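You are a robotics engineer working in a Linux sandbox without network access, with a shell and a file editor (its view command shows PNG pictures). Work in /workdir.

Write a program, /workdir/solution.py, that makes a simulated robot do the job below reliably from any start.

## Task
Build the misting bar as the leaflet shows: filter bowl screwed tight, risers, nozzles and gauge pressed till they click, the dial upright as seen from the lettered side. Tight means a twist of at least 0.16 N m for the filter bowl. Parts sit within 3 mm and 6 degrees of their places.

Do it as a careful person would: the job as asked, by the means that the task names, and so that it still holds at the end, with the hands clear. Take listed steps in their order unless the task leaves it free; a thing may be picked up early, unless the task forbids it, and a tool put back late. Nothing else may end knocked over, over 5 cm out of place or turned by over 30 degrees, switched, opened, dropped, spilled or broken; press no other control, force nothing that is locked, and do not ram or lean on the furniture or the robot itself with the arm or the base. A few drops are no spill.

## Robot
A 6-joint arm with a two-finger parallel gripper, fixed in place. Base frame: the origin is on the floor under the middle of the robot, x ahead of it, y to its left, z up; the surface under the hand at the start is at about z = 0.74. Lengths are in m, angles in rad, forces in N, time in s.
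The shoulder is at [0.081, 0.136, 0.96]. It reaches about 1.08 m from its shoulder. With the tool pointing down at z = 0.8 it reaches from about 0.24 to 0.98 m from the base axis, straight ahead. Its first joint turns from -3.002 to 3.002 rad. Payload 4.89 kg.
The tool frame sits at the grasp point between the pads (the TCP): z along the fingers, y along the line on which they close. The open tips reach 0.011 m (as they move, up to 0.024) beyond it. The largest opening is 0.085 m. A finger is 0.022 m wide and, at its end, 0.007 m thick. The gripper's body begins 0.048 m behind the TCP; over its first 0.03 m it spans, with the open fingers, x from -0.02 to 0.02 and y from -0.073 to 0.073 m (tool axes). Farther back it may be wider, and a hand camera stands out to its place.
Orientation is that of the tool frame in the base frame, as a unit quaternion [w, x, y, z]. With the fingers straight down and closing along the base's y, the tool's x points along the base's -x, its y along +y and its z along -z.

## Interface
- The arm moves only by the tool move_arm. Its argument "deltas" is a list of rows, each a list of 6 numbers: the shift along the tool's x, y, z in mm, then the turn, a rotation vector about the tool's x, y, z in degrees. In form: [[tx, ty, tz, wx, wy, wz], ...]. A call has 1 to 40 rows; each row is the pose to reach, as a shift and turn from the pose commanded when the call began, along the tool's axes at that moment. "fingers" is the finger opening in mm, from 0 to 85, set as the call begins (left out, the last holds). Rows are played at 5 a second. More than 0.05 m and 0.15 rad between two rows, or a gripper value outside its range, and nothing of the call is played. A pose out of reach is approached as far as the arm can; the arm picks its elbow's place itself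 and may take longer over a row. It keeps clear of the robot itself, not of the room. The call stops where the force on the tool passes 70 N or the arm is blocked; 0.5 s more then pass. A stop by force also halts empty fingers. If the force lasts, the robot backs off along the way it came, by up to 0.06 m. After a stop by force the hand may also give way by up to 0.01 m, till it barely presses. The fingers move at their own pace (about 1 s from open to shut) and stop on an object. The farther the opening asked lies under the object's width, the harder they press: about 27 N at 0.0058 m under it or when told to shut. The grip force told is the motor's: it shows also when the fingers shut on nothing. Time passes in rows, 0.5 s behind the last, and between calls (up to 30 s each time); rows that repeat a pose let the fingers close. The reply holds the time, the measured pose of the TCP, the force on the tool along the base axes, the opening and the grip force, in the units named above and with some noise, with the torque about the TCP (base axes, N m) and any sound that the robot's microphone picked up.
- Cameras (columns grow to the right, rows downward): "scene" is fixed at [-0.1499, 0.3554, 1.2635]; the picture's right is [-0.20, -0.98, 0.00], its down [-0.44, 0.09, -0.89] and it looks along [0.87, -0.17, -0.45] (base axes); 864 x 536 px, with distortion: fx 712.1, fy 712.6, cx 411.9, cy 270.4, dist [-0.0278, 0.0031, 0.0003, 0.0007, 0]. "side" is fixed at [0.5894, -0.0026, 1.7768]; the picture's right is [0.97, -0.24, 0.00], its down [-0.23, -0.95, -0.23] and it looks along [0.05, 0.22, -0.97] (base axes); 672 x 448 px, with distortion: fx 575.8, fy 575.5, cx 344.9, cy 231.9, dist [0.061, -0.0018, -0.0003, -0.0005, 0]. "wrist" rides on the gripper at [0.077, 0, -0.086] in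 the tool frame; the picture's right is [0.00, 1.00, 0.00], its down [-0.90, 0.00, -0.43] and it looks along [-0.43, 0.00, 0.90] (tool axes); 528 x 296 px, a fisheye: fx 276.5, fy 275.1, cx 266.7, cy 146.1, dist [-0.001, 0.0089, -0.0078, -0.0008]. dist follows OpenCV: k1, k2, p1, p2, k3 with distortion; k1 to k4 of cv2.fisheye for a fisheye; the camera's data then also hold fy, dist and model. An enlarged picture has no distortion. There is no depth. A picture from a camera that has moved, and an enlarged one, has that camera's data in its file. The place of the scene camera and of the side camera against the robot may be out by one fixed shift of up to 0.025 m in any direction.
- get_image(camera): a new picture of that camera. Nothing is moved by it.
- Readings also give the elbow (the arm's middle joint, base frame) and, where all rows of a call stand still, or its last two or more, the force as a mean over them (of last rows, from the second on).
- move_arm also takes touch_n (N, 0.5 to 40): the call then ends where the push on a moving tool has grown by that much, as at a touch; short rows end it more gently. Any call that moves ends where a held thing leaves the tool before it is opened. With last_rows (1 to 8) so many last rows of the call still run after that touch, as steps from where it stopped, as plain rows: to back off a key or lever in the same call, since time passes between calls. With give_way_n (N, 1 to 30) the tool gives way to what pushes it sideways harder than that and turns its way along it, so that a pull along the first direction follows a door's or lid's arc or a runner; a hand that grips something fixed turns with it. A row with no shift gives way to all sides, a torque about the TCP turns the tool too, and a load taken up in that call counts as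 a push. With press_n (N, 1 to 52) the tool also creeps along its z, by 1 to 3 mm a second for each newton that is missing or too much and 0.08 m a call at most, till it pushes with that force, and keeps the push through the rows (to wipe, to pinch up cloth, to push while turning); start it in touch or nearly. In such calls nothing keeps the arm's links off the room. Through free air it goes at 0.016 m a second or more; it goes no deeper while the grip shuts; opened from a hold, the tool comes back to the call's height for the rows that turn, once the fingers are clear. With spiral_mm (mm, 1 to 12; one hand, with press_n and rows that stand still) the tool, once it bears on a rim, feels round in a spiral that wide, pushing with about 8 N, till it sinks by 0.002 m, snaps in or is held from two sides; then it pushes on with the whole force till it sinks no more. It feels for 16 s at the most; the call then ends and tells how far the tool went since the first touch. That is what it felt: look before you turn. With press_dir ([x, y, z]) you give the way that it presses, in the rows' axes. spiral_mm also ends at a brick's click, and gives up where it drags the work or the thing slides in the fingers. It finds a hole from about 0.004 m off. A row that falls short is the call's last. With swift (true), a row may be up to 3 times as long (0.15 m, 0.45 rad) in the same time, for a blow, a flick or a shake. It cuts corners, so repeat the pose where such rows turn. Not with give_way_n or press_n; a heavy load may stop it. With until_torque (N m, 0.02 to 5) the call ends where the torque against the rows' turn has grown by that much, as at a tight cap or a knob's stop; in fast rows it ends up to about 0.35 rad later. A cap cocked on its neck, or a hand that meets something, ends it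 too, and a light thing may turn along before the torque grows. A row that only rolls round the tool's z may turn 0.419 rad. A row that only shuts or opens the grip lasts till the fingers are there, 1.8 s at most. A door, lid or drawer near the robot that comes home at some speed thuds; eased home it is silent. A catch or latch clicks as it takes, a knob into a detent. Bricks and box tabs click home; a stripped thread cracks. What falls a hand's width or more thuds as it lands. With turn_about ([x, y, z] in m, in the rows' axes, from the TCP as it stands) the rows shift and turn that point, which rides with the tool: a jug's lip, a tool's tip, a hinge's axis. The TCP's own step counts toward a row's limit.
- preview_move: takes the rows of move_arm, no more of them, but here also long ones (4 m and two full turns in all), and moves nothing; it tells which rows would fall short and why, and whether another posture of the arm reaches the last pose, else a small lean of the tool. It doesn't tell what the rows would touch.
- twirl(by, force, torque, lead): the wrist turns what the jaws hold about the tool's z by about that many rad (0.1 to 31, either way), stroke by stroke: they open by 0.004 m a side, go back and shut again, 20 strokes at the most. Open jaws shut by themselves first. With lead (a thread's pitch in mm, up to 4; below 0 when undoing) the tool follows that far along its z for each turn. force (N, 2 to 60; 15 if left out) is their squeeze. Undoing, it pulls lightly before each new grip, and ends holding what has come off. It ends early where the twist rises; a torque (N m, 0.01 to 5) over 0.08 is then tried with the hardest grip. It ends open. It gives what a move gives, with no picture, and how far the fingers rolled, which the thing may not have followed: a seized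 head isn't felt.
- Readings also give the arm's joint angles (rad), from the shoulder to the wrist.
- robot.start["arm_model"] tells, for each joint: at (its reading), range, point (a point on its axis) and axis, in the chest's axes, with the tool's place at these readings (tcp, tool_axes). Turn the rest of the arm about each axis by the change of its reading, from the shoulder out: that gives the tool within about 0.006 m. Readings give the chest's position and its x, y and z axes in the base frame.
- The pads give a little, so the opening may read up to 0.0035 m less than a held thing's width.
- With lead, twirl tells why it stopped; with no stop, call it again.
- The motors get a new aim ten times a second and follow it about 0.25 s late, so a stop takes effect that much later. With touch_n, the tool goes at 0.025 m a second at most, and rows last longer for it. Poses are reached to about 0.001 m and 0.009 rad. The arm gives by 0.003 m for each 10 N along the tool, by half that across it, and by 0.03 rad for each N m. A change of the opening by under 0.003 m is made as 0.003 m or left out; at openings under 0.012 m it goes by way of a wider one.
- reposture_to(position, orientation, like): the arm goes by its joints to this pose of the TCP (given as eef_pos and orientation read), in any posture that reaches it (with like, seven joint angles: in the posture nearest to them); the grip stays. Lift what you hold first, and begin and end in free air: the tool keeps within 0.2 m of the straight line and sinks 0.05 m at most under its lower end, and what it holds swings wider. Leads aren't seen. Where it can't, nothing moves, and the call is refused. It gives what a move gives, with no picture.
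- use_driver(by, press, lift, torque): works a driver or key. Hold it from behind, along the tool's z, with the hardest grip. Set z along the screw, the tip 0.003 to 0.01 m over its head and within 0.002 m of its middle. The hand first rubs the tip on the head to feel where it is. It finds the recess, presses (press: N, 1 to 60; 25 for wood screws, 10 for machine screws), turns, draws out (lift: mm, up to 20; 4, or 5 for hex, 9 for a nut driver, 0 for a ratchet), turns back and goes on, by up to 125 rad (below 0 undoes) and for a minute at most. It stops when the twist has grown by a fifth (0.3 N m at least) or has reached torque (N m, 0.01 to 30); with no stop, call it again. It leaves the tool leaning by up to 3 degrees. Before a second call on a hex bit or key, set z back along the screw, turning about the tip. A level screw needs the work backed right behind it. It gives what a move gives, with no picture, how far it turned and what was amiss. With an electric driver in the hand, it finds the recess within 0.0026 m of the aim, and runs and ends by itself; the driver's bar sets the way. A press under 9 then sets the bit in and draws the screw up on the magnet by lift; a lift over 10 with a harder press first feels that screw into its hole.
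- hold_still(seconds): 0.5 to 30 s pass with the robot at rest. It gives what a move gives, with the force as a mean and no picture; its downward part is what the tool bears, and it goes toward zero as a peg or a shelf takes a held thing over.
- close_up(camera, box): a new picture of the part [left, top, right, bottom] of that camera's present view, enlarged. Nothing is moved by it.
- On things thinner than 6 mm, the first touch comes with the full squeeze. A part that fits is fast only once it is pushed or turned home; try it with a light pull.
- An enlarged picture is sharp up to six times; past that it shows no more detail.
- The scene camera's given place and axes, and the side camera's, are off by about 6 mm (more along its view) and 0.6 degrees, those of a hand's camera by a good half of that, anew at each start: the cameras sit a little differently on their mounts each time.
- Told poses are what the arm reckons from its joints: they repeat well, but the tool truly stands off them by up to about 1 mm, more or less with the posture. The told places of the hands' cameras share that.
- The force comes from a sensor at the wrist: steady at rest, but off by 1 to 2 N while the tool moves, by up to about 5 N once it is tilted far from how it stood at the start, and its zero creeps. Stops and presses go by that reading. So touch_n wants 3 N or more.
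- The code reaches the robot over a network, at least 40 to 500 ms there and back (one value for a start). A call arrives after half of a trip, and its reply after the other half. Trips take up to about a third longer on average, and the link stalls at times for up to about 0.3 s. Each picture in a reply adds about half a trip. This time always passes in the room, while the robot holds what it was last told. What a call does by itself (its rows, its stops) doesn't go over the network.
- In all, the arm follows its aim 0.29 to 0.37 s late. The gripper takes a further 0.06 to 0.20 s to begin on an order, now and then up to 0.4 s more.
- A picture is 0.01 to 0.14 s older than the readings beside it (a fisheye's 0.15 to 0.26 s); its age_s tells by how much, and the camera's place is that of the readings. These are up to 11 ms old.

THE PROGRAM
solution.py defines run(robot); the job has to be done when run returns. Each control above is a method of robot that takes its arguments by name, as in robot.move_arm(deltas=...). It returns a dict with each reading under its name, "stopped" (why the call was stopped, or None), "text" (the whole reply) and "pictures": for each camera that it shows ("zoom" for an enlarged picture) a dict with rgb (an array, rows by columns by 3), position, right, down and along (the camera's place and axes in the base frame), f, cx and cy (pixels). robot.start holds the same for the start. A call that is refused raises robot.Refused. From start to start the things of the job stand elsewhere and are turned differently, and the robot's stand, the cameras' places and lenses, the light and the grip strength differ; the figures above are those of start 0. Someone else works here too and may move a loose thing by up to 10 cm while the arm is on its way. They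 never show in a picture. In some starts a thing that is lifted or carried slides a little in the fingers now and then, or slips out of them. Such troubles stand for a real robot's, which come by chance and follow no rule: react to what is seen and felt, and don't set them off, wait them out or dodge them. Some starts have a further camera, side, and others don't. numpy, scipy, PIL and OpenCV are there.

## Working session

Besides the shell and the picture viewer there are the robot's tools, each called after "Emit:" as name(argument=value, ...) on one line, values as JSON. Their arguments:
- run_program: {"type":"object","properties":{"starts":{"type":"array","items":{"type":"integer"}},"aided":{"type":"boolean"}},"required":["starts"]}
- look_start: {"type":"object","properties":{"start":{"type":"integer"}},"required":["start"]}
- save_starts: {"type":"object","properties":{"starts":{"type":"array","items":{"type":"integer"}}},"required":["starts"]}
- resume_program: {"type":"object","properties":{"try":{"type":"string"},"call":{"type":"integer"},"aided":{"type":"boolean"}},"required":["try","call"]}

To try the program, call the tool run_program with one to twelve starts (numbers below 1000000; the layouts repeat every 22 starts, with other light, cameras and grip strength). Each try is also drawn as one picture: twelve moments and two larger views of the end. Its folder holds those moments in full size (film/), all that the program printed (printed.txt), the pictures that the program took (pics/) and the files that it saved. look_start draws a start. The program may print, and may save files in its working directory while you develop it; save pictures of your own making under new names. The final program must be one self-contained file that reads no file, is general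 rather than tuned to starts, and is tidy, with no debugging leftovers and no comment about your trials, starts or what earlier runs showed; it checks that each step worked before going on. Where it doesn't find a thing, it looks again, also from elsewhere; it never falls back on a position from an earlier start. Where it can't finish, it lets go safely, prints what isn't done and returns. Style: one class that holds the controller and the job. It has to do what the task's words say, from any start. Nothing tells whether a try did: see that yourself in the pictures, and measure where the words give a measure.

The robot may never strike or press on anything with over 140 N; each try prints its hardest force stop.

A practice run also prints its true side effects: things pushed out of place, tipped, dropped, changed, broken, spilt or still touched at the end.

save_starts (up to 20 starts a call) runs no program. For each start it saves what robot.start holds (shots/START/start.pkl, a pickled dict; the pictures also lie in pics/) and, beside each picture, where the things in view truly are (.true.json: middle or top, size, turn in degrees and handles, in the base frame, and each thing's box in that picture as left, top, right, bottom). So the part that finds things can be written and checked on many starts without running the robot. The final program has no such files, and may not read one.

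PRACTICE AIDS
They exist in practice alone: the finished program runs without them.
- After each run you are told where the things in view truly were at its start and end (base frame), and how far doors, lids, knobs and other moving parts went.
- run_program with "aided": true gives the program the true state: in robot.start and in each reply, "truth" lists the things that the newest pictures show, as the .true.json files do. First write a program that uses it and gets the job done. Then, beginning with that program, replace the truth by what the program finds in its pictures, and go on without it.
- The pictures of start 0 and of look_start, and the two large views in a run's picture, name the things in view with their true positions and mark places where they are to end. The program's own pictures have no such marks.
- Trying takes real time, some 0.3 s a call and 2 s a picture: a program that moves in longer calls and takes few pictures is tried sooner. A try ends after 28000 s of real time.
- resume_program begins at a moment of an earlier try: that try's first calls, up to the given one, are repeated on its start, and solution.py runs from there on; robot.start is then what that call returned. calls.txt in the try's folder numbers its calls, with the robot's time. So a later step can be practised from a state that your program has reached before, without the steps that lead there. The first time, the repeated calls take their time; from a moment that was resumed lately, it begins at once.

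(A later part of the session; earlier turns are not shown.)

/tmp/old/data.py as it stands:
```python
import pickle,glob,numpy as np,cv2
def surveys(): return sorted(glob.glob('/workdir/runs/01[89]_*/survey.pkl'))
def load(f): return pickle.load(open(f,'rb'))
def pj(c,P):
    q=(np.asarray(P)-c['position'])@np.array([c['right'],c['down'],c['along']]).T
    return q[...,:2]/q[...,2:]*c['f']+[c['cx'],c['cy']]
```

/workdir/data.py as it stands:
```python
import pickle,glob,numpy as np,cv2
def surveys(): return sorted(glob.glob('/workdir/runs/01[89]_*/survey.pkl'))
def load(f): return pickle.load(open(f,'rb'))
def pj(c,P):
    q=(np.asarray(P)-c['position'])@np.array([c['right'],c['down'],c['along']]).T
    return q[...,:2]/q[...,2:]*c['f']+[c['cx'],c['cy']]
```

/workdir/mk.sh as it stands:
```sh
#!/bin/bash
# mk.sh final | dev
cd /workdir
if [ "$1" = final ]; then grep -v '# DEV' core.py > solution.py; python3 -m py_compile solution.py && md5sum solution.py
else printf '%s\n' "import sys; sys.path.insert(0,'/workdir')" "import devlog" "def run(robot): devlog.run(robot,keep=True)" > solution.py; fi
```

```bash
cd /workdir; sed -n 1300,1760p core.py
```

```text
                skin = self.samples(moved, middle(moved) + UP)[:, :3]
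                if np.minimum(self.solids(skin, [part]), self.room(skin)).min() < 0:
                    break
                with self.without(part, moved):
                    plan = self.choose(moved, moved, best + 15 * distance)
                merit = plan.merit - 15 * distance if plan else distance - 9
                if merit > best:
                    best, best_way = merit, way
        return best_way

    def roll_free(self, part):
        """Rolls a lying part under the shut fingertips, away from whatever is too close to it; True if it could."""
        side, centre = self.way_out(part) if abs(part.axis[2]) < 0.7 else None, middle(part)
        if side is None:
            return False
        grid = np.meshgrid(np.radians([0, 15, 30, 45, 60]), AZIMUTHS[::2], AZIMUTHS[::6], np.array([-4, -1, 2]) * MM)
        lean, azimuth, yaw, ahead = (g.ravel() for g in grid)
        upright = np.stack([np.cross(UP, side), side, -UP], -1)
        R = turn(lean[:, None] * heading(azimuth)) @ turn(yaw[:, None] * UP) @ upright
        edge = np.column_stack([-np.tanh(R[:, 2, :2] * 8) * [0.011, 0.007], 0 * lean + self.tip(0)])
        p = centre + part.shape.girth / 2 * UP + ahead[:, None] * side - (R @ edge[..., None])[..., 0]
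        ease = self.ease(p, R, part, 0.0, 0.03, False) - 30 * ahead
        if not np.isfinite(ease).any():
            return False
        best = np.argmax(ease)
        travel = 0.5 * part.shape.radius - ahead[best]
        self.wait(fingers=0)
        self.go(p[best] + 0.03 * UP, R[best], 0.0)
        self.zero_load()
        self.shift(-0.034 * UP, 0.002, touch_n=4)
        self.shift(2 * travel * side, 0.003, press_n=5, press_dir=(-UP @ self.R).tolist())
        self.shift(0.03 * UP, 0.005)
        part.foot = part.foot + travel * side
        return True

    def clear_around(self, part):
        """Lays aside the nearest loose part that leaves no room for a finger beside this one; True if there was one."""
        others = [other for other in self.parts if not other.seated and other is not part]
        gaps = [self.gap_to(part, self.samples(other, middle(part))[:, :3]).min() for other in others]
        for other in (others[k] for k in np.argsort(gaps) if gaps[k] < 0.018):
            if self.choose(other, other):
                self.lay_down(self.pick(other, self.rests(other)[0], clearing=False))
                return True
        return False

    def pick(self, part, goal, clearing=True):
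        """Measures the part from close by and lifts it; returns the pose that this grasp can take it to.

        Where it cannot be grasped well, what is in the way is laid aside, or the part is rolled into the open.
        """
        plan = self.plan(part, goal)
        for attempt in range(7):
            if plan:
                self.go(self.over(plan.p, plan.R), plan.R, OPEN)
            else:
                self.viewpoint(middle(part), 0.22, UP)
            self.study(part)
            plan = self.plan(part, goal)
            cramped = plan is None or plan.merit < -0.6 and attempt < 2 and self.hemmed_in(part)
            if cramped and (clearing and self.clear_around(part) or self.roll_free(part)):
                plan = self.plan(part, goal)
            elif plan is None:
                break
            elif np.trace(self.R.T @ plan.R) > 1 + 2 * np.cos(0.6) or attempt > 2:
                self.clasp(part, plan.p, plan.R, plan.opening)
                self.lift()
                return plan.goal
        raise RuntimeError("there is no way to grasp it")

    def hemmed_in(self, part):
        """Whether the part is lying and something is in the way of a finger on either side of it."""
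        beside = np.array([[1], [-1]]) * across(part.axis)[0] * (part.shape.radius + 0.008)
        return abs(part.axis[2]) < 0.5 and self.solids(middle(part) + beside, [part], 0.02).min() < 0.012

    def grip_photo(self):
        """A picture of the held part in which only edges count, since the fingers shade its colours."""
        picture = self.photo(middle(self.held), self.held.shape.length / 2 + 0.015)
        picture.classes = ~np.zeros_like(picture.classes)
        return picture

    def fit_grip(self, pictures):
        """The pose of the held part that the pictures show, and whether it has slid in the fingers.

        The clear bowl has too few edges to tell.
        """
        part = self.held
        pivot = nearest(part, self.p + 0.01 * self.R[:, 2])
        sight = unit(pivot - pictures[0].position)

        def merit(trial):
            slide = np.linalg.norm(nearest(trial, pivot) - pivot) + abs((trial.foot - part.foot) @ part.axis)
            return trial.score - 5 * slide - 0.2 * np.linalg.norm(trial.axis - part.axis)

        with self.without(part):
            still = piece(part.name, part.foot, part.axis)
            still.score = self.fit([still], pictures, [0.0005] * 3 + [0.005] * 3, 0.001, self.R, pivot=pivot)
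            trials = [piece(part.name, pivot + slide + swing @ (part.foot - pivot), swing @ part.axis)
                      for slide in (-0.005 * sight, 0.0, 0.005 * sight, -0.012 * UP, -0.02 * UP)
                      for swing in turn(np.radians(np.arange(-20, 21, 5))[:, None] * self.R[:, 1])]
            for trial in trials:
                trial.score = self.suits([trial], pictures, 0.009)
            trials = sorted(trials, key=merit)[-4:]
            for trial in trials:
                spread = [0.004, 0.0007, 0.004, 0.005, 0.05, 0.005]
                trial.score = self.fit([trial], pictures, spread, 0.009, self.R, pivot=pivot)
        best = max(trials, key=merit)
        pictures[0].still, pictures[0].best = still, best  # DEV
        slid = merit(best) > still.score + 0.05 and part.name != "bowl"
        return best if slid else still, slid

    def check_grip(self, free=True):
        """Looks whether the held part has slid in the fingers; returns the picture and the pose that it shows.

        What lies behind the part can pass for it. So a hand that is free to move looks from a second place too.
        """
        picture = self.grip_photo()
        seen, slid = self.fit_grip([picture])
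        if slid and free:
            start, first = self.aim, (self.p, self.R)
            self.sidestep(0.02, self.width)
            views = [(picture, *first), (self.grip_photo(), self.p, self.R)]
            self.go(*start, self.width)
            for view, p, R in views:
                view.position, view.axes = self.p + self.R @ R.T @ (view.position - p), view.axes @ R @ self.R.T
            seen, slid = self.fit_grip([view for view, _, _ in views])
        if slid:
            self.take_up(self.held, seen)
        return picture, seen

    def bring(self, goal, height, lift=MM):
        """Carries the held part to this height over the goal, however it has come to sit in the fingers."""
        part = self.held
        for _ in range(4):
            p, R = self.poses(self.grip, goal.foot + lift * UP, goal.axis)
            ease = self.ease(p[0], R[0], part, part.shape.girth + 0.01, height, False)
            if not np.isfinite(ease).any():
                raise RuntimeError("it sits badly in the fingers")
            self.go(p[0, np.argmax(ease)] + (height - lift) * UP, R[0, np.argmax(ease)], self.width)
            view = self.check_grip()
            if np.linalg.norm(part.foot - goal.foot - height * UP) < 0.008 and part.axis @ goal.axis > np.cos(0.15):
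                return view
        raise RuntimeError("it keeps moving in the fingers")

    def lower(self, goal, height, step, **options):
        """Moves the held part in a straight line to this height over the goal; True if nothing stopped it."""
        R = turn(np.cross(self.aim[1] @ self.grip.axis, goal.axis)) @ self.aim[1]
        return self.play(*self.line(goal.foot + height * UP - R @ self.grip.foot, R, step), **options)

    def lay_down(self, rest):
        self.bring(rest, 0.025, 0.006)
        self.zero_load()
        self.lower(rest, -0.003, 0.002, touch_n=3)
        self.release()

    def press(self, force, rows=8, **options):
        return self.wait(rows, press_n=force, press_dir=(-UP @ self.R).tolist(), **options)

    def insert(self, goal, stop):
        """Slides the held part onto its seat, to this height over it, feeling for the way if it lands on the rim."""
        part, entry = self.held, self.held.shape.entry
        view = self.bring(goal, entry + 0.02)
        if part.name == "gauge" and self.faces_lens(self.grip.axis):
            swing = turn(self.dial_error(*view) * UP)
            R = swing @ turn(np.cross(part.axis, UP)) @ self.R
            p = goal.foot - R @ self.grip.foot
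            if self.ease(p, R, part, part.shape.girth + 0.01, entry + 0.02, False) > -1.0:
                self.go(p + (entry + 0.02) * UP, R, self.width)
        self.zero_load()
        self.clicked, self.screwed = False, 0.0
        if self.lower(goal, entry + 0.008, 0.006, touch_n=7):
            self.zero_load()
            self.lower(goal, stop, 0.003, touch_n=5)
        entered = min(0.7 * entry, stop + 0.014)
        for least, options in ((0.007, {}), (0.0105, {"spiral_mm": 4}), (0.0105, {"spiral_mm": 3})):
            if not self.clicked and part.foot[2] - goal.foot[2] > min(stop + least, entered):
                self.press(7, 5, **options)
        if not self.clicked and part.foot[2] - goal.foot[2] > entered:
            self.lift()
            raise RuntimeError("it does not go in")

    def swivel(self, part, angle, step=0.14, **options):
        """Turns the hand about the part's upright axis."""
        swings = turn(np.linspace(0, angle, int(abs(angle) / step) + 2)[1:, None] * UP)
        return self.play(part.foot + swings @ (self.aim[0] - part.foot), swings @ self.aim[1], **options)

    def grip_to_turn(self, part, angle, opening):
        """Grips the part on its seat such that it can be turned; returns how much of the angle one stroke allows."""
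        grasps = self.grasps(part.shape)
        p, R = (pose[grasps.central] for pose in self.poses(grasps, part.foot, UP))
        ease = self.ease(p, R, part, opening, HOVER)
        q = self.joints(p.reshape(-1, 3), R.reshape(-1, 3, 3)).reshape(*ease.shape, 6)
        way, best = int(np.sign(angle)) or 1, (-np.inf, None, 0)
        smooth = np.abs(np.roll(q, -way, 1) - q).sum(axis=2) < 1.5
        for steps in range(1, min(int(abs(angle) / AZIMUTHS[1]) + 2, 20)):
            ease = np.where(smooth, np.minimum(ease, np.roll(ease, -way, 1)), -np.inf)
            reach = min(steps * AZIMUTHS[1], abs(angle))
            merit = grasps.firm[grasps.central, None] + ease + 0.5 * np.log(reach + 0.01)
            if merit.max() > best[0]:
                best = merit.max(), np.unravel_index(merit.argmax(), merit.shape), way * reach
        if best[1] is None:
            raise RuntimeError("there is no room to turn it")
        self.clasp(part, p[best[1]], R[best[1]], opening)
        return best[2]

    def push(self, part):
        """Presses the part home from above with the shut fingertips."""
        angle = np.radians([0, 15, -15, 30, -30])
        axis = np.stack([np.sin(angle), 0 * angle, -np.cos(angle)], -1)
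        touch = np.stack([-0.005 * np.sign(angle), 0 * angle, 0 * angle + self.tip(0)], -1)
        p, R = self.poses(Record(foot=touch - part.shape.length * axis, axis=axis), part.foot, UP)
        ease = self.ease(p, R, part, 0.0, 0.04, False)
        if not np.isfinite(ease).any():
            raise RuntimeError("there is no room to push it")
        best = np.unravel_index(ease.argmax(), ease.shape)
        self.wait(fingers=0)
        self.go(p[best] + 0.03 * UP, R[best], 0.0)
        self.zero_load()
        self.shift(-0.036 * UP, 0.002, touch_n=4)
        self.press(36 if part.shape.clicks else 8, 12)
        self.unload()
        self.rise()

    # ---- the job ----

    def dial_error(self, picture, gauge):
        """The turn about the vertical that would set the dial upright, read from its red needle."""
        first = unit(np.cross(np.cross(gauge.axis, self.bar.axes[:, 0]), gauge.axis))
        grid = np.mgrid[-140:141, -140:141].transpose(1, 2, 0) * 0.1 * MM
        face = gauge.foot + gauge.shape.length * gauge.axis + grid @ [first, np.cross(gauge.axis, first)]
        tint, seen = self.lookup(picture, face, picture.tones[..., 1])
        seen &= np.linalg.norm(grid, axis=2) < 0.014
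        red = tint[seen] - np.median(tint[seen]) if seen.mean() > 0.4 else np.zeros(1)
        if np.percentile(red, 99.5) < 0.08:
            raise RuntimeError("its dial cannot be read")
        spots = grid[seen][red > 0.45 * np.percentile(red, 99.5)]
        way = cv2.fitLine((spots / MM).astype(np.float32), cv2.DIST_HUBER, 0.3, 0.001, 0.001)[:2, 0]
        way = way * np.sign(way @ spots.mean(axis=0))
        return (NEEDLE - np.arctan2(way[1], way[0]) + np.pi) % (2 * np.pi) - np.pi

    def set_dial(self, gauge, goal):
        """Turns the gauge in its port, before it is pressed home, until the dial is upright."""
        for _ in range(12):
            if self.held and self.faces_lens(self.grip.axis):
                error = self.dial_error(*self.check_grip(free=False))
                if abs(error) < np.radians(1.5):
                    return
                if abs(error) < 0.2:
                    self.swivel(gauge, error)
                    continue
                self.release()
            else:
                if self.held:
                    self.release()
                self.viewpoint(middle(gauge), 0.2, UP)
                picture = self.study(gauge)[0]
                if not self.upright_on(gauge, goal):
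                    raise RuntimeError("it is not in its seat")
                error = self.dial_error(picture, gauge)
            gauge.foot, gauge.axis = goal.foot + MM * UP, UP
            self.swivel(gauge, self.grip_to_turn(gauge, error, gauge.shape.girth + 0.012))
            if abs(error) < 0.1 and not self.faces_lens(self.grip.axis):
                return
        raise RuntimeError("its dial does not come upright")

    def tighten(self, bowl, goal):
        """Screws the bowl down, stroke by stroke, until it resists with more than the twist that is asked for.

        The twist is taken from how the load falls as the fingers open, since the sensor's zero moves with the wrist.
        """
        if self.held:
            self.release()
        opening = bowl.shape.girth + 0.02
        bowl.foot, bowl.axis = goal.foot + THREAD_DEPTH * UP, UP
        stroke = self.grip_to_turn(bowl, -2 * np.pi, opening)
        start, self.disturbed = self.aim, True
        for _ in range(60):
            self.zero_load()
            step = 0.14 if self.screwed - stroke < 0.9 * THREAD_ANGLE else 0.07
            if not self.swivel(bowl, stroke, step, until_torque=1.2 * TIGHT):
                for _ in range(4):
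                    if self.twist(bowl) < 1.6 * TIGHT:
                        self.swivel(bowl, -0.035)
            self.wait(2)
            twist, self.held = self.twist(bowl), None
            self.wait(fingers=opening / MM)
            self.wait(2)
            back = np.arctan2(np.cross(self.R[:, 1], start[1][:, 1])[2], start[1][:, 1] @ self.R[:, 1])
            back = (back + 0.3) % (2 * np.pi) - 0.3
            self.screwed += back
            if twist - self.twist(bowl) > TIGHT:
                return self.rise()
            if self.screwed > 2 * THREAD_ANGLE:
                break
            bowl.foot, bowl.axis = goal.foot + THREAD_DEPTH * UP, UP
            self.swivel(bowl, back)
            self.play(*self.line(*start, 0.01))
            self.close(bowl, opening)
        self.screwed = 0.0
        raise RuntimeError("it does not come tight")

    def twist(self, part):
        """The torque on the hand about the part's upright axis."""
        return self.load[5] + np.cross(self.p - part.foot, self.load[:3])[2]

    def captive(self):
        """Whether the held part, which has not clicked, resists a light pull or a push to either side."""
        self.unload()
        self.shift(0.004 * UP, 0.002)
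        self.clicked = self.load[2] < -7
        pushes = []
        for way in () if self.clicked else (0.003, -0.006, 0.003):
            self.shift(way * self.R[:, 1], 0.002)
            self.wait(2)
            pushes.append(self.load[:3] @ self.R[:, 1])
        self.shift(-0.003 * UP, 0.002)
        return self.clicked or pushes[1] - pushes[0] > 3

    @staticmethod
    def upright_on(part, goal):
        """Whether the part stands in its seat, home or not."""
        offset = part.foot - goal.foot
        return np.hypot(*offset[:2]) < 0.005 and part.axis[2] > np.cos(0.12) and abs(offset[2]) < 0.011

    def secure(self, part, goal):
        """Takes a part that is in its seat the rest of the way, lets go of it and checks that it is home."""
        if part.name == "bowl":
            self.tighten(part, goal)
            if self.screwed > 0.75 * THREAD_ANGLE:
                part.foot, part.axis, part.seated = goal.foot, UP, True
                return
        elif part.name == "gauge" and not self.clicked:
            self.set_dial(part, goal)
        for force in (22, 28):
            if self.held and part.shape.clicks and not self.clicked:
                self.press(force)
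        if self.held and part.shape.clicks and not self.clicked and not self.captive():
            self.lift()
            self.set_aside()
            raise RuntimeError("it missed its seat")
        if self.held:
            self.release()
        for pushes in range(3):
            self.wait(fingers=OPEN / MM)
            pressed = self.clicked or pushes or not part.shape.clicks
            part.foot, part.axis = goal.foot, UP
            glance = self.photo(middle(part), part.shape.length / 2 + 0.02)
            part.score = self.suits([part], [glance], 0.002)
            if part.score < 0.6 or part.name == "bowl" or part.shape.clicks and not self.clicked:
                self.study(part, glance)
            if not self.upright_on(part, goal):
                raise RuntimeError("it is not in its seat")
            if pressed and part.foot[2] - goal.foot[2] < 0.003:
                part.foot, part.axis, part.seated = goal.foot, UP, True
                return
            if part.name == "bowl" or pushes == 2:
                raise RuntimeError("it is not home")
            self.push(part)

    def install(self, goal):
        """Tries to fit a part of the goal's kind in the goal's pose, and ends with an empty hand.

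        A part that stands in its seat but will not go home is taken out again at every other try.
        """
        name, failures, stubborn = goal.name, 0, False
        stop = {"bowl": THREAD_DEPTH - 0.001, "gauge": 0.004}.get(name, -0.001)
        self.clicked = False
        for _ in range(8):
            fitting = False
            try:
                if self.held and (failures > 1 or self.held.name != name):
                    failures = 0
                    self.set_aside()
                if self.disturbed and not self.held:
                    self.remeasure()
                part = self.held or self.locate(name)
                part = next((other for other in self.loose(name) if self.upright_on(other, goal)), part)
                stubborn = not self.held and not stubborn and self.upright_on(part, goal)
                if not self.held and not stubborn:
                    reached = self.pick(part, goal)
                    if reached is not goal:
                        self.lay_down(reached)
                        continue
                fitting = True
                if self.held:
                    self.insert(goal, stop)
                return self.secure(part, goal)
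            except RuntimeError as trouble:
                print(f"{name}: {trouble}")
                failures += 1
                self.disturbed |= fitting
                self.back_off(goal)
        if self.held:
            self.set_aside()

    def back_off(self, goal):
        """Gets the hand into free air after a step went wrong; a part that is in its seat is left there."""
        try:
            if self.held and self.upright_on(self.held, goal):
                self.release()
            elif self.clearance(self.q[None], self.width, [self.held], laden=bool(self.held))[0] < 0.02:
                self.rise()
        except RuntimeError as trouble:
            print(f"{goal.name}: {trouble}")

    def set_aside(self):
        """Lays the held part down in the open."""
        part = self.held
        rests = [(self.leaning(rest, pitch), 0.02 * k + 0.3 * abs(pitch))
                 for k, rest in enumerate(self.rests(part)) for pitch in (0, -0.5, 0.5, 1.0)]
        ease = [self.ease(*self.poses(self.grip, rest.foot + 0.006 * UP, rest.axis), part, part.shape.girth + 0.01,
                          0.03, False).max() - cost for rest, cost in rests]
        rest = rests[np.argmax(ease)][0]
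        self.lay_down(rest)
        if abs(rest.axis[2]) > 0.1:
            self.forget(part)

    def undone(self, goals):
        seated = [part for part in self.parts if part.seated]
        return [goal for goal in goals
                if not any(part.name == goal.name and self.upright_on(part, goal) for part in seated)]

    def build(self):
        """Goes through the steps in their order; where one fails, it looks over the whole bench and tries again."""
        for attempt in range(3):
            if attempt:
                self.take_stock(list(self.sweep()))
            for step in self.steps:
                for goal in self.undone(step):
                    self.install(goal)
                if self.undone(step):
                    break
            else:
                return

    def work(self):
        """Does the job, leaves the hand empty and clear, and tells what is not done."""
        for stage in (self.unfold, self.survey, self.build):
            try:
                stage()
            except Exception as trouble:
                print(f"Stopped: {trouble}")
                break
        try:
            if self.held:
                self.set_aside()
            self.rise()
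        except RuntimeError as trouble:
            print(f"While clearing away: {trouble}")
        missing = [goal.name for step in self.steps for goal in self.undone(step)]
        print(f"Not fitted: {', '.join(missing)}." if missing else "The misting bar is built.")


def run(robot):
    Assembler(robot).work()
```

```bash
cd /workdir; cp core.py core_v10.py; ./mk.sh final; cat devlog.py; cat ed.py; cat t_drop.py; ls runs | tail -20
```

```text
60269329efaa8655e1e2d6701a458377  solution.py
from core import *
import core, pickle, time, json, os, functools, traceback
from dev import truth_part, overlay
LOG=None
np.set_printoptions(suppress=True,linewidth=200)
def log(*a):
    print(*a,file=LOG,flush=True)
class Proxy:
    def __init__(s,robot,n=0): s.r=robot; s.start=robot.start; s.n=n; s.Refused=robot.Refused; s.truth=[]; s.A=None; s.last=None; s.clock=0; s.pn=0
    def __getattr__(s,name):
        f=getattr(s.r,name)
        def call(**kw):
            try: rep=f(**kw)
            except s.Refused as e:
                log('REFUSED',name,e); raise
            s.n+=1; s.clock=rep.get('clock',s.clock)
            if rep.get('truth'): s.truth=rep['truth']
            if name=='close_up': s.last=rep['pictures']['zoom']; s.pn+=1
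            if name=='move_arm':
                o={k:(np.round(v,2).tolist() if k=='press_dir' else round(float(v),2)) for k,v in kw.items() if k not in('deltas','press_dir')}
                A=s.A; P=(np.array(rep['eef_pos'])-A.origin)@A.axes*1e3
                extra={k:v for k,v in rep.items() if k not in('stopped','text','clock','eef_pos','orientation','force','torque','gripper_width','gripper_force','joint angles','elbow','chest position','chest axes','truth','pictures','mean force') and not k.startswith(('joints allow','stopped in'))}
                log(f"      #{s.n} t{s.clock:.0f} n{len(kw['deltas'])}",o or '',np.round(P,1),'F',np.round(rep['force'],1),'Tz',round(rep['torque'][2],2),'w',round(rep['gripper_width']*1e3,1),(rep['stopped'] or '').replace('stopped in row','STOP').replace('the force on the tool changed by as much as was asked','touch').split('; the comm')[0],extra or '')
            return rep
        return call
class Dev(Assembler):
    def B(s,p): return np.round((p-s.origin)@s.axes*1e3,1)
    def desc(s,p): return f"{p.name} foot{s.B(p.foot)} ax{np.round(p.axis@s.axes,2)} sc{p.score:.2f}"
    def vs(s,p):
        T=[q for q in map(truth_part,s.robot.truth) if q and q.name==p.name]
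        if not T: return ''
        q=min(T,key=lambda q:np.linalg.norm(middle(q)-middle(p)))
        return f"err{np.round((middle(p)-middle(q))@s.axes*1e3,1)} {np.degrees(np.arccos(np.clip(p.axis@q.axis,-1,1))):.0f}d"
    def photo(s,*a):
        P=super().photo(*a); P.rgb=s.robot.last['rgb']; P.n=s.robot.n; P.hand=(s.p,s.R,s.width); s.pics=s.pics[-3:]+[P]; return P
    def draw(s,tag,part,pics):
        for P in pics:
            try: cv2.imwrite(f'ov/{P.n:04d}_{tag}.jpg',overlay(s,P,[part]),[1,85])
            except Exception as e: log('draw',e)
    def dump(s,tag,**kw):
        st={k:v for k,v in s.__dict__.items() if k not in('robot','pics','reply','distances','clutter','rng')}
        pics=[Record(**{**P.__dict__,'blurred':{},'tones':None,'classes':None,'near':None}) for P in kw.pop('pics')]
        pickle.dump(dict(state=st,pics=pics,truth=s.robot.truth,**kw),open(f'ov/{s.robot.n:04d}_{tag}.pkl','wb'))
    def study(s,part,*a,**k):
        before=piece(part.name,part.foot,part.axis); n=s.robot.n
        try: return super().study(part,*a,**k)
        finally:
            pics=[P for P in s.pics if P.n>n]; log('   study',s.desc(part),s.vs(part)); s.draw('study',part,pics)
            if s.keep: s.dump('study',pics=pics,part=part,before=before)
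    def check_grip(s,*a,**k):
        part=s.held; before=piece(part.name,part.foot,part.axis); g=s.grip; f0=g.foot
        P,seen=super().check_grip(*a,**k)
        log('   grip',s.desc(part),'was',s.vs(before),'moved',np.round((s.grip.foot-f0)*1e3,1),'phi',round(np.degrees(np.arctan2(g.axis[0],-g.axis[2])),1),s.vs(part),f'| still {P.still.score:.2f} best {P.best.score:.2f}',s.vs(P.best)); s.draw('grip',seen,[P])
        if s.keep: s.dump('grip',pics=[P],part=part,before=before)
        return P,seen
    def plan(s,part,goal,*a,**k):
        t=time.process_time(); r=super().plan(part,goal,*a,**k)
        if r is None: log(f'   plan None {time.process_time()-t:.1f}s'); return r
        ax=part.axis@r.R
        log(f"   plan merit {r.merit:.2f} phi {np.degrees(np.arctan2(ax[0],-ax[2])):.0f} tilt {np.degrees(np.arccos(-r.R[2,2])):.0f} open {r.opening*1e3:.0f}",'' if r.goal is goal else 'VIA '+s.desc(r.goal),f'{time.process_time()-t:.1f}s'); return r
    def dial_error(s,*a):
        e=super().dial_error(*a); log('   dial',round(np.degrees(e),1)); return e
    def checkpoint(s):
        st={k:v for k,v in s.__dict__.items() if k not in('robot','pics')}
        pickle.dump(st,open(f'ck_{s.robot.n}.pkl','wb')); log(f'CHECKPOINT {s.robot.n}')
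    def install(s,goal):
        if s.only is not None and s.count>=s.only: raise KeyboardInterrupt
        s.count+=1; s.checkpoint(); log('INSTALL',s.desc(goal)); t=s.robot.clock
        r=super().install(goal); log(f'DONE {goal.name} {s.robot.clock-t:.0f}s'); return r
    def survey(s):
        if s.parts: return
        try: super().survey()
        except Exception: log(traceback.format_exc()); raise
        log('SURVEY',np.round(s.origin,4),np.round(s.mount*1e3,1),len(s.parts),'racks',len(s.racks))
        for p in s.parts: log('   ',s.desc(p))
    def build(s):
        try: return super().build()
        except Exception: log(traceback.format_exc()); raise
    def remeasure(s):
        b=s.bar; t=s.robot.clock; super().remeasure(); T=[q for q in s.robot.truth if 'manifold' in q['name']]
        log('REMEASURE',np.round((s.bar.origin-b.origin)@b.axes*1e3,1),round(np.degrees(np.arcsin(s.bar.axes[:,0]@b.axes[:,1])),2),'truth',T and (np.round((np.array(T[0]['centre'])-s.bar.origin)@b.axes*1e3,1)[:2],T[0]['yaw'],round(np.degrees(np.arctan2(s.bar.axes[1,0],s.bar.axes[0,0])),2)),round(s.robot.clock-t))
    def register(s,*a,**k):
        r=super().register(*a,**k)
        if s.keep and s.distances is not None and a[0]: s.dump('register',pics=a[0],part=s.fittings[0],before=s.fittings[0])
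        log('   register',round(r,2)); return r
    def twist(s,p):
        r=super().twist(p); log('      twist',round(r,2)); return r
def traced(name):
    f=getattr(Dev,name)
    @functools.wraps(f)
    def g(s,*a,**k):
        log('  >',name)
        try: return f(s,*a,**k)
        except RuntimeError as e:
            log('  !',name,e); raise
    setattr(Dev,name,g)
for n in 'locate pick clasp release bring insert secure grip_to_turn roll_free clear_around push set_dial tighten lay_down set_aside back_off take_stock captive'.split():
    if hasattr(Dev,n): traced(n)
def run(robot,ck=None,only=None,keep=False):
    global LOG
    LOG=open('log.txt','w'); os.makedirs('ov',exist_ok=True); t=time.time()
    R=Proxy(robot,int(ck.split('_')[-1][:-4]) if ck else 0)
    if ck:
        A=Dev.__new__(Dev); A.__dict__.update(pickle.load(open(ck,'rb'))); A.robot=R
        for p in A.parts+A.fittings: p.shape=SHAPES[p.name]
        A.note(robot.start)
    else: A=Dev(R)
    R.A=A; A.pics=[]; A.only=only; A.count=0; A.keep=keep
    try: A.work() if hasattr(A,'work') else A.build()
    except KeyboardInterrupt: A.checkpoint()
    except Exception: log(traceback.format_exc()); print(traceback.format_exc()[-600:])
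    print(f'calls {R.n} pics {R.pn} clock {R.clock:.0f} real {time.time()-t:.0f} cpu {time.process_time():.0f}')
class Dropper(Dev):
    rng=None; due=False; share=0.35
    def install(s,goal):
        if s.rng is None: s.rng=np.random.default_rng(int(abs(s.origin[0])*1e6))
        s.due=s.rng.random()<(0.3 if 'nozzle' in goal.name or 'riser' in goal.name or 'strainer' in goal.name else 0.5)*s.share/0.35
        return super().install(goal)
    def follow(s,path,**o):
        if s.held and s.due and len(path)>40:
            s.due=False; k=int(len(path)*s.rng.uniform(0.1,0.85)); name=s.held.name
            super().follow(path[:k+2]); log('DROP',s.desc(s.held)); print('DROP',name)
            super().follow(path[k:k+25],fingers=s.width/MM+12); s.wait(2); s.wait(fingers=0)
        return super().follow(path,**o)
    def build(s):
        for k,step in enumerate(s.steps):
            for j,goal in enumerate(step):
                if k>3 and s.undone([s.steps[k-1][j]]) or k==1 and s.undone(s.steps[0]) or not s.undone([goal]): continue
                s.install(goal)
                if s.undone([goal]): log('FAILED',goal.name); print('FAILED',goal.name)
def run_drops(robot,**k):
    global Dev
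    Dev,old=Dropper,Dev
    try: run(robot,**k)
    finally: Dev=old
class Ed:
    def __init__(s,f='/workdir/core.py'): s.f=f; s.s=open(f).read()
    def rep(s,old,new,n=1):
        assert s.s.count(old)==n,(s.s.count(old),old)
        s.s=s.s.replace(old,new)
    def block(s,start,end,new):
        a=s.s.index(start); b=s.s.index(end,a) if end else len(s.s); s.s=s.s[:a]+new+s.s[b:]
    def save(s): open(s.f,'w').write(s.s)
from dev import *
import pickle,sys,glob
from multiprocessing import Pool
def load(f):
    A=mk(); A.__dict__.update(pickle.load(open(f,'rb')))
    for p in A.parts+A.fittings+sum(A.steps,[]): p.shape=SHAPES[p.name]
    return A
def free(A,p):
    skin=A.samples(p,middle(p)+UP)[:,:3]; return np.minimum(A.solids(skin,[p]),A.room(skin)).min()>-0.0003
def roll(A,p,way,dist):
    for _ in range(int(dist/0.001)):
        p.foot=p.foot+way*0.001
        if not free(A,p): p.foot=p.foot-way*0.001; break
    for _ in range(40):
        p.foot=p.foot-UP*0.001
        if not free(A,p) or underside(p)<A.origin[2]-0.0005: p.foot=p.foot+UP*0.001; break
def one(seed):
    rng=np.random.default_rng(seed)
    run=rng.choice(sorted(glob.glob('runs/026_start[23]0[1-5]')+['runs/026_start213']))
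    cks=sorted(glob.glob(run+'/ck_*.pkl'),key=lambda f:int(f.split('_')[-1][:-4])); A=load(cks[rng.integers(len(cks))])
    goal=[g for s in A.steps for g in A.undone(s)][0]; p=A.loose(goal.name)[0]; L=p.shape.length
    mode=rng.choice(['table','table','ledge']) if p.shape.radius<0.013 else 'table'
    for _ in range(500):
        if mode=='table':
            p.axis=heading(np.array(rng.uniform(0,6.28))); c=A.bench(rng.uniform(-0.25,0.2),rng.uniform(-0.16,0.12),p.shape.radius)
        else:
            p.axis=A.axes@heading(np.array(rng.normal(0,0.4)+np.pi*rng.integers(2))); c=A.bench(rng.uniform(-0.17,0.15),rng.choice([-1,1])*rng.uniform(0.025,0.043),p.shape.radius+0.008)
        p.foot=c-p.axis*L/2
        if free(A,p): break
    if mode=='table': roll(A,p,across(p.axis)[0],rng.uniform(0,0.08))
    pos=np.round((middle(p)-A.origin)@A.axes*1e3).astype(int); ang=round(np.degrees(np.arctan2(*(p.axis@A.axes)[1::-1]))); s=''; t=time.time(); ok=False
    for k in range(9):
        pl=A.plan(p,goal)
        if pl is None or pl.merit<-0.6 and abs(p.axis[2])<0.5 and k<2 and A.hemmed_in(p):
            o=A.obstacle(p)
            if o:
                q=A.plan(o,A.rests(o)[0])
                if q is None: s+='N'; break
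                o.foot,o.axis=q.goal.foot,q.goal.axis; s+='o'; continue
            w=A.way_out(p)
            A.wait=A.go=A.shift=lambda *a,**k:True; f=p.foot
            try: A.roll_free(p)
            except RuntimeError as e: s+='X' if 'room' in str(e) else 'W'; ok=pl is not None; s+='(plan)'*ok; ok=False; break
            p.foot=f; roll(A,p,w,rng.uniform(0.6,2.5)*p.shape.radius); s+='r'
        else: ok=True; s+=f'{pl.merit:.1f}'+('' if pl.goal is goal else '*'); break
    return seed,ok,p.name,mode,pos,ang,s,round(time.time()-t)
if __name__=='__main__':
    seeds=range(int(sys.argv[1]),int(sys.argv[2])) if len(sys.argv)==3 else map(int,sys.argv[2:])
    with Pool(2) as pool: R=pool.map(one,seeds,1)
    print(len(R),'ok',sum(r[1] for r in R),'rolled',sum('r' in r[6] for r in R),'moved',sum('o' in r[6] for r in R))
    for r in R:
        if not r[1] or len(sys.argv)!=3: print(*r)
    print([r[6] for r in R if r[1] and ('r' in r[6] or 'o' in r[6])])
044_start2002
044_start2003
044_start2004
044_start2005
044_start2006
044_start2007
044_start2008
044_start2009
044_start2010
044_start2011
045_start2003
045_start2006
045_start2010
046_start2006
047_start401
047_start402
047_start403
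047_start404
047_start405
047_start406
```

```bash
cd /workdir; cat sm.sh show.sh ms.py t_meas.py; ls runs/047_start401 | head -50; grep -n "no way" runs/047_start40*/printed.txt
```

```text
#!/bin/bash
# sm.sh rundirs : troubles only
for r in "$@"; do echo "== $r"; python3 - "$r" <<'P'
import sys,re
L=open(f'/workdir/runs/{sys.argv[1]}/log.txt').read().split('\n'); out=[]; last=''; n=''
for l in L:
    m=re.match(r' +#(\d+)',l)
    if m: n=m[1]
    if l.startswith('SURVEY'): out.append('S'+l.split(']')[-1])
    elif l.startswith('DROP'): out.append('\n  DROP#'+n+re.sub(' +',' ',l[4:l.index('ax[')]))
    elif l.startswith('FAILED'): out.append('**FAILED**')
    elif l.startswith('REMEAS'): out.append('<R>')
    elif l.startswith('REMEAS'): out.append('<R'+re.sub(' +',' ',l[9:]).replace('array','').replace('np.float64','')+'>')
    elif l.startswith('DONE'): w=l.split(); out.append((w[1][0] if len(w)>3 else '')+w[-2][:3]+w[-1][:-1])
    elif l.startswith('  ! '):
        t=l.split(' ',4)[4]
        if t!=last: out.append(f'[#{n} {t}]')
        last=t; continue
    elif re.match(r'  > (roll_free|clear_around|push|captive|set_aside)',l): out.append(f'<{l[4:]}#{n}>')
    elif ' grip ' in l and not re.search(r'moved \[ ?-?0\. +-?0\. +-?0\.\]',l): out.append(f'<slid#{n} '+re.sub(' +',' ',l[l.index('was'):l.index('|')])+'>')
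    elif ' grip ' in l and (m:=re.search(r'was err\[([^\]]*)',l)) and max(abs(float(v)) for v in m[1].split())>3: out.append(f'<off#{n} {m[1]}>')
    elif 'Error' in l or 'REFUSED' in l: out.append(l[:150])
    elif 'thud' in l or 'crack' in l or '70 N' in l or 'blocked' in l: out.append(f'<#{n} '+re.sub(' +',' ',l[l.index(' w '):])[:70]+'>')
    last=''
print(*out)
P
done
#!/bin/bash
# show.sh run a b
python3 - "$@" <<'Q'
import sys,re
r,a,b=sys.argv[1],int(sys.argv[2]),int(sys.argv[3]); n=0; prev=None
for l in open(f'/workdir/runs/{r}/log.txt'):
    m=re.match(r' +#(\d+)',l)
    if m: n=int(m[1])
    if n>b: break
    if n>=a:
        l=re.sub(' +',' ',l.rstrip()).replace('[ ','[').replace(' ]',']').replace("'",'')
        if not re.match(r' > (locate|pick|clasp|insert|bring|secure|release)$',l): print(l[:200])
Q
import cv2,numpy as np,glob,sys
# ms.py run n n n [run n n]
fs=[];r=None
for a in sys.argv[1:]:
    if 'start' in a: r=a
    else:
        c=sorted(glob.glob(f'runs/{r}/ov/*.jpg'),key=lambda f:abs(int(f.split('/')[-1][:4])-int(a)))
        fs+=c[:1]
ims=[cv2.putText(cv2.resize(cv2.imread(f),(300,300)),f.split('/')[1][9:]+' '+f.split('/')[-1][:4],(5,20),0,0.7,(255,255,255),2) for f in fs]
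while len(ims)%4: ims.append(0*ims[0])
cv2.imwrite('pics/m.png',np.vstack([np.hstack(ims[i:i+4]) for i in range(0,len(ims),4)])); print(len(fs))
from dev import *
import glob,sys,pickle
from multiprocessing import Pool
def one(f):
    try: A,pics,part,before,tr=undump(f)
    except Exception as e: return
    if tr is None or np.linalg.norm(middle(tr)-middle(before))>0.03: return
    t=time.process_time()
    with A.without(part):
        q=A.measure(before,pics); ok=bool(A.credit(q) and min(A.suits([q],[P],0) for P in pics)>0.4)
    E=lambda q:[np.linalg.norm(middle(q)-middle(tr))*1e3,np.degrees(abs(np.arccos(np.clip(q.axis[2],-1,1))-np.arccos(tr.axis[2]))),q.score]
    return part.name,f,ok,E(part),E(q),time.process_time()-t
if __name__=='__main__':
    fs=sorted(sum([glob.glob(f'runs/{r}/ov/*study.pkl') for r in sys.argv[1:]],[]))
    R=[r for r in Pool(2).map(one,fs,1) if r]
    np.set_printoptions(precision=2,suppress=True); print(len(R),np.mean([r[5] for r in R]))
    for r in R:
        if not r[2] or max(r[3][0],r[4][0])>3.5 or max(r[3][1],r[4][1])>6 and r[0]!='cartridge': print(r[0],r[1][5:-10],r[2],'old',np.array(r[3]),'new',np.array(r[4]))
calls.txt
ck_171.pkl
ck_251.pkl
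ck_269.pkl
ck_287.pkl
ck_33.pkl
ck_408.pkl
ck_426.pkl
ck_466.pkl
ck_482.pkl
ck_498.pkl
ck_50.pkl
film
film.png
log.txt
ov
pics
printed.txt
solution.py
runs/047_start401/printed.txt:12:strainer: there is no way to grasp it
runs/047_start401/printed.txt:13:strainer: there is no way to grasp it
runs/047_start401/printed.txt:14:strainer: there is no way to grasp it
runs/047_start401/printed.txt:15:strainer: there is no way to grasp it
runs/047_start401/printed.txt:16:strainer: there is no way to grasp it
runs/047_start401/printed.txt:17:strainer: there is no way to grasp it
runs/047_start404/printed.txt:9:strainer: there is no way to grasp it
runs/047_start404/printed.txt:10:strainer: there is no way to grasp it
runs/047_start404/printed.txt:11:strainer: there is no way to grasp it
runs/047_start404/printed.txt:12:strainer: there is no way to grasp it
runs/047_start404/printed.txt:13:strainer: there is no way to grasp it
runs/047_start404/printed.txt:14:strainer: there is no way to grasp it
runs/047_start404/printed.txt:15:strainer: there is no way to grasp it
runs/047_start404/printed.txt:17:strainer: there is no way to grasp it
runs/047_start404/printed.txt:18:strainer: there is no way to grasp it
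runs/047_start404/printed.txt:19:strainer: there is no way to grasp it
runs/047_start404/printed.txt:20:strainer: there is no way to grasp it
runs/047_start404/printed.txt:21:strainer: there is no way to grasp it
runs/047_start404/printed.txt:22:strainer: there is no way to grasp it
runs/047_start404/printed.txt:23:strainer: there is no way to grasp it
runs/047_start404/printed.txt:24:strainer: there is no way to grasp it
runs/047_start404/printed.txt:26:strainer: there is no way to grasp it
runs/047_start404/printed.txt:27:strainer: there is no way to grasp it
runs/047_start404/printed.txt:28:strainer: there is no way to grasp it
runs/047_start404/printed.txt:29:strainer: there is no way to grasp it
runs/047_start404/printed.txt:30:strainer: there is no way to grasp it
runs/047_start404/printed.txt:31:strainer: there is no way to grasp it
runs/047_start404/printed.txt:32:strainer: there is no way to grasp it
runs/047_start404/printed.txt:33:strainer: there is no way to grasp it
```

```bash
cd /workdir; ./show.sh 047_start401 498 680 | grep -v '^ #' | cut -c1-170 | head -90; ls runs/047_start404/*.pkl; ./show.sh 047_start404 343 400 | grep -v '^ #' | cut -c1-170 | head -50
```

```text
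 study strainer foot[-92.7 -86.2 6.5] ax[0. -1. 0.] sc0.77 err[-0.1 0.9 -0.] 90d
 plan None 2.0s
 > clear_around
 > roll_free
 ! pick there is no way to grasp it
 > back_off
 plan None 2.1s
 study strainer foot[-93.1 -86.2 6.5] ax[0. -1. 0.] sc0.75 err[-0.4 0.9 -0.] 90d
 plan None 2.1s
 > clear_around
 > roll_free
 ! pick there is no way to grasp it
 > back_off
 plan None 2.1s
 study strainer foot[-93. -86. 6.5] ax[0. -1. 0.] sc0.76 err[-0.3 1.1 -0.] 90d
 plan None 2.0s
 > clear_around
 > roll_free
 plan None 2.2s
 study strainer foot[-71.7 -86. 6.5] ax[0.01 -1. 0.] sc0.73 err[0.1 1. -0.] 89d
 plan None 1.9s
 > clear_around
 > roll_free
 ! pick there is no way to grasp it
 > back_off
 plan None 2.2s
 study strainer foot[-71.8 -86.1 6.5] ax[0. -1. 0.] sc0.70 err[-0.1 1. -0.] 90d
 plan None 2.4s
 > clear_around
 > roll_free
 ! pick there is no way to grasp it
 > back_off
 plan None 2.0s
 study strainer foot[-71.5 -86.1 6.5] ax[0.01 -1. 0.] sc0.69 err[0.3 1. -0.] 90d
 plan None 2.0s
 > clear_around
 > roll_free
 ! pick there is no way to grasp it
 > back_off
 plan None 2.3s
 study strainer foot[-71.7 -86. 6.5] ax[0.01 -1. 0.] sc0.69 err[0. 1. -0.] 90d
 plan None 2.0s
 > clear_around
 > roll_free
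 ! pick there is no way to grasp it
 > back_off
 plan None 2.0s
 study strainer foot[-71.8 -85.9 6.5] ax[0.01 -1. 0.] sc0.69 err[-0.1 1.2 -0.] 90d
 plan None 2.0s
 > clear_around
 > roll_free
 plan None 2.1s
 study strainer foot[-57.1 -85.4 6.5] ax[-0.12 -0.99 0.] sc0.73 err[0.1 0.7 -0.] 88d
 plan None 2.1s
 > clear_around
 > roll_free
 plan None 2.1s
 study strainer foot[-81.7 -108.4 5.1] ax[-0.43 0.87 0.26] sc0.53 err[-2.2 -10. 2.8] 80d
 plan merit -0.51 phi -75 tilt 0 open 26 4.6s
 ! clasp the fingers met something
 ! pick the fingers met something
 > back_off
 plan merit -0.47 phi -75 tilt 0 open 26 4.5s
 study strainer foot[-77.7 -109.9 9.1] ax[-0.41 0.87 0.27] sc0.54 err[2.1 -11.3 6.8] 61d
 plan merit -0.49 phi -75 tilt 0 open 26 5.0s
 grip strainer foot[-54.1 -16. 177.9] ax[0.09 0.14 0.99] sc0.54 was err[-10.8 -4.1 -8.2] 87d moved [-0.4 0. -20.5] phi -75.1 err[-20.4 -18.2 -2.7] 77d | still 0.44 best 0
 ! bring it sits badly in the fingers
 ! insert it sits badly in the fingers
 > back_off
 > set_aside
 > lay_down
 ! bring it sits badly in the fingers
 ! lay_down it sits badly in the fingers
 ! set_aside it sits badly in the fingers
 > set_aside
 > lay_down
 ! bring it sits badly in the fingers
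 ! lay_down it sits badly in the fingers
 ! set_aside it sits badly in the fingers
runs/047_start404/ck_102.pkl
runs/047_start404/ck_151.pkl
runs/047_start404/ck_169.pkl
runs/047_start404/ck_211.pkl
runs/047_start404/ck_229.pkl
runs/047_start404/ck_247.pkl
runs/047_start404/ck_291.pkl
runs/047_start404/ck_33.pkl
runs/047_start404/ck_344.pkl
runs/047_start404/ck_376.pkl
runs/047_start404/ck_408.pkl
runs/047_start404/ck_54.pkl
 study strainer foot[366.4 47.1 6.7] ax[-0.63 0.77 0.] sc0.81 err[-0.3 -0.1 -0.] 89d
 plan None 1.3s
 > clear_around
 > roll_free
 ! pick there is no way to grasp it
 > back_off
DONE strainer 121s
FAILED strainer
CHECKPOINT 344
INSTALL strainer foot[-152.8 -0.4 122.] ax[0. 0. 1.] sc0.00
 plan None 1.3s
 study strainer foot[366.5 47.2 6.7] ax[-0.63 0.77 -0.] sc0.81 err[-0.2 -0. 0.] 89d
 plan None 1.7s
 > clear_around
 > roll_free
 ! pick there is no way to grasp it
 > back_off
 plan None 1.5s
 study strainer foot[366.4 47.1 6.7] ax[-0.63 0.77 0.] sc0.81 err[-0.3 -0. -0.] 89d
 plan None 1.5s
 > clear_around
 > roll_free
 ! pick there is no way to grasp it
 > back_off
 plan None 1.3s
 study strainer foot[366.5 47. 6.7] ax[-0.63 0.77 0.] sc0.82 err[-0.2 -0.2 -0.] 89d
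 plan None 1.5s
 > clear_around
 > roll_free
 ! pick there is no way to grasp it
 > back_off
 plan None 1.5s
 study strainer foot[366.1 46.9 6.7] ax[-0.63 0.78 -0.] sc0.81 err[-0.6 -0.2 0.] 89d
 plan None 1.5s
 > clear_around
 > roll_free
 ! pick there is no way to grasp it
 > back_off
 plan None 1.8s
 study strainer foot[366.5 46.9 6.7] ax[-0.63 0.77 0.] sc0.82 err[-0.3 -0.2 -0.] 89d
 plan None 1.5s
 > clear_around
 > roll_free
 ! pick there is no way to grasp it
 > back_off
 plan None 1.3s
 study strainer foot[366.3 46.8 6.7] ax[-0.63 0.77 0.] sc0.82 err[-0.4 -0.4 -0.] 89d
 plan None 1.5s
 > clear_around
 > roll_free
```

```bash
cd /workdir; cat dev.py; ls runs/047_start404/ov | awk -F_ '$1>340 && $1<420' | tr '\n' ' '; echo; ls runs/047_start401/ov | awk -F_ '$1>497' | tr '\n' ' '
```

```text
from core import *
import data, json, time, copy
from mont import mont
def mk(start=None):
    import pickle
    start=start or pickle.load(open('/workdir/shots/3/start.pkl','rb'))
    return Assembler(Record(start=start))
def part(name,foot,axis=UP,fixed=False): return Record(name=name,shape=SHAPES[name],foot=np.array(foot,float),axis=np.array(axis,float),fixed=fixed)
def pic(A,c,wood=None):
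    P=A.develop(c,wood); P.rgb=c['rgb']
    if 'w' in c: A.width,A.p,A.R=c['w'],c['p'],c['R']; A.mask_hand(P)
    return P
def loadpng(path):
    c=json.load(open(path[:-4]+'.json')); c['rgb']=cv2.imread(path)[...,::-1].copy(); return c
def overlay(A,P,parts,scale=1,crop=None):
    im=cv2.resize((255*(P.rgb[...,::-1]/255.)**0.8).astype(np.uint8),None,fx=scale,fy=scale,interpolation=cv2.INTER_CUBIC)
    im[cv2.resize(np.isfinite(P.near).astype(np.uint8),im.shape[1::-1])>0,0]=140
    for p in parts:
        k=A.sketch([p],P)
        for u in (k.pixels if k else []): cv2.circle(im,tuple(np.rint(((u+0.5)*scale-0.5)*16).astype(int).tolist()),18,(255,0,255),-1,cv2.LINE_AA,4)
    if crop:
        p=parts[0]; u=(A.project(P,p.foot+p.axis*p.shape.length/2)[0]*scale)
        im=cv2.getRectSubPix(im,(crop,crop),(float(u[0]),float(u[1])))
    return im
def truth_part(t):
    n=t['name'].replace('mist ','').replace('nozzle strainer','strainer').replace('filter ','').replace('pressure ','')
    if n not in SHAPES: return None
    y,ti=np.radians([t['yaw'],t['tilt']]); a=np.sin(ti)*heading(y)+np.cos(ti)*UP
    return part(n,np.array(t['centre'])-a*SHAPES[n].length/2,a)
def manifold(A):
    W=lambda *v: A.origin+A.axes@np.array(v)
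    return [part('port',W(x,0,BAR_TOP),fixed=True) for x in PORTS]+[part('spigot',W(SPIGOT,0,BAR_TOP),fixed=True)]

def residuals(A,p,pics,reach=0.0012):
    """signed outward offsets (mm) of edges, per contour: list of (h,r,kind,mean dh, mean dr)"""
    out={}
    for P in pics:
        k=A.sketch([p],P)
        if not k: continue
        found,w=A.edges(P,k,0,reach); o=k.points-p.foot; h=o@p.axis; rad=o-h[:,None]*p.axis; r=np.linalg.norm(rad,axis=1)
        e=dot(found-k.pixels,k.normal)*k.scale
        jh=dot(A.project(P,k.points+1e-4*p.axis)[0]-k.pixels,k.normal)*k.scale/1e-4; jr=dot(A.project(P,k.points+1e-4*unit(rad))[0]-k.pixels,k.normal)*k.scale/1e-4
        for i in range(len(h)):
            if w[i]<0.5: continue
            d=np.hypot(p.shape.h-h[i],p.shape.r-r[i]); key=('rim',int(d.argmin())) if d.min()<1e-5 else ('side',int(np.searchsorted(p.shape.h,h[i])))
            out.setdefault(key,[]).append((jh[i],jr[i],e[i]*1e3))
    return out
def report(shape,outs):
    keys=sorted({k for o in outs for k in o})
    for k in keys:
        v=np.array([x for o in outs for x in o.get(k,[])]); w=np.ones(len(v))
        for _ in range(8):
            x=np.linalg.solve(v[:,:2].T*w@v[:,:2]+0.3*np.eye(2),v[:,:2].T@(w*v[:,2])); w=1/(1+((v[:,2]-v[:,:2]@x)/0.25)**2)
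        print('  ',k,round(shape.h[k[1]]*1e3,1),round(shape.r[k[1]]*1e3,1),'n',len(v),'dh,dr',np.round(x,2),'w',round(w.mean(),2))
def showclasses(P):
    im=np.full(P.classes.shape+(3,),(90,0,90),np.uint8)
    for bit,c in ((DIM,(0,70,110)),(WOOD,(120,170,200)),(GREY,(130,130,130)),(LIGHT,(255,255,255)),(DARK,(0,0,0)),(ORANGE,(0,128,255)),(RED,(0,0,255)),(GREEN,(0,200,0)),(BLUE,(255,0,0)),(YELLOW,(0,255,255))):
        im[P.classes&bit>0]=c
    return im
def scene(i):
    import pickle
    f=data.surveys()[i]; d=data.load(f); A=mk(d['start']); A.mount,o,ax=pickle.load(open('/workdir/reg.pkl','rb'))[f]; A.place_manifold(o,ax)
    A.wood=pic(A,d['pics'][1]).wood; P=[pic(A,c,A.wood) for c in d['pics'] if c['tag']=='survey']
    return A,P,d
def undump(f):
    import pickle
    d=pickle.load(open(f,'rb')); A=mk(); A.__dict__.update(d['state']); pics=[]
    for p in A.parts+A.fittings+[d['part'],d['before']]: p.shape=SHAPES[p.name]
    keep=A.p,A.R,A.width
    for P in d['pics']:
        Q=A.develop(dict(rgb=P.rgb,position=P.position,right=P.axes[0],down=P.axes[1],along=P.axes[2],f=P.f,cx=P.centre[0],cy=P.centre[1]),A.wood)
        Q.hand=getattr(P,'hand',keep); A.p,A.R,A.width=Q.hand; A.mask_hand(Q); Q.rgb=P.rgb; pics.append(Q)
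    A.p,A.R,A.width=keep
    T=[q for q in map(truth_part,d['truth']) if q and q.name==d['part'].name]
    tr=min(T,key=lambda q:np.linalg.norm(middle(q)-middle(d['before'])),default=None)
    return A,pics,d['part'],d['before'],tr
0342_study.jpg 0344_study.jpg 0344_study.pkl 0346_study.jpg 0348_study.jpg 0348_study.pkl 0350_study.jpg 0352_study.jpg 0352_study.pkl 0354_study.jpg 0356_study.jpg 0356_study.pkl 0358_study.jpg 0360_study.jpg 0360_study.pkl 0362_study.jpg 0364_study.jpg 0364_study.pkl 0366_study.jpg 0368_study.jpg 0368_study.pkl 0370_study.jpg 0372_study.jpg 0372_study.pkl 0374_study.jpg 0376_study.jpg 0376_study.pkl 0378_study.jpg 0380_study.jpg 0380_study.pkl 0382_study.jpg 0384_study.jpg 0384_study.pkl 0386_study.jpg 0388_study.jpg 0388_study.pkl 0390_study.jpg 0392_study.jpg 0392_study.pkl 0394_study.jpg 0396_study.jpg 0396_study.pkl 0398_study.jpg 0400_study.jpg 0400_study.pkl 0402_study.jpg 0404_study.jpg 0404_study.pkl 0406_study.jpg 0408_study.jpg 0408_study.pkl 0410_study.jpg 0412_study.jpg 0412_study.pkl 
0500_study.jpg 0502_study.jpg 0502_study.pkl 0504_study.jpg 0506_study.jpg 0506_study.pkl 0508_study.jpg 0510_study.jpg 0510_study.pkl 0517_study.jpg 0519_study.jpg 0519_study.pkl 0521_study.jpg 0523_study.jpg 0523_study.pkl 0525_study.jpg 0527_study.jpg 0527_study.pkl 0529_study.jpg 0531_study.jpg 0531_study.pkl 0533_study.jpg 0535_study.jpg 0535_study.pkl 0542_study.jpg 0544_study.jpg 0544_study.pkl 0551_study.jpg 0553_study.jpg 0553_study.pkl 0558_study.jpg 0560_study.jpg 0560_study.pkl 0566_grip.jpg 0569_grip.pkl 
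```

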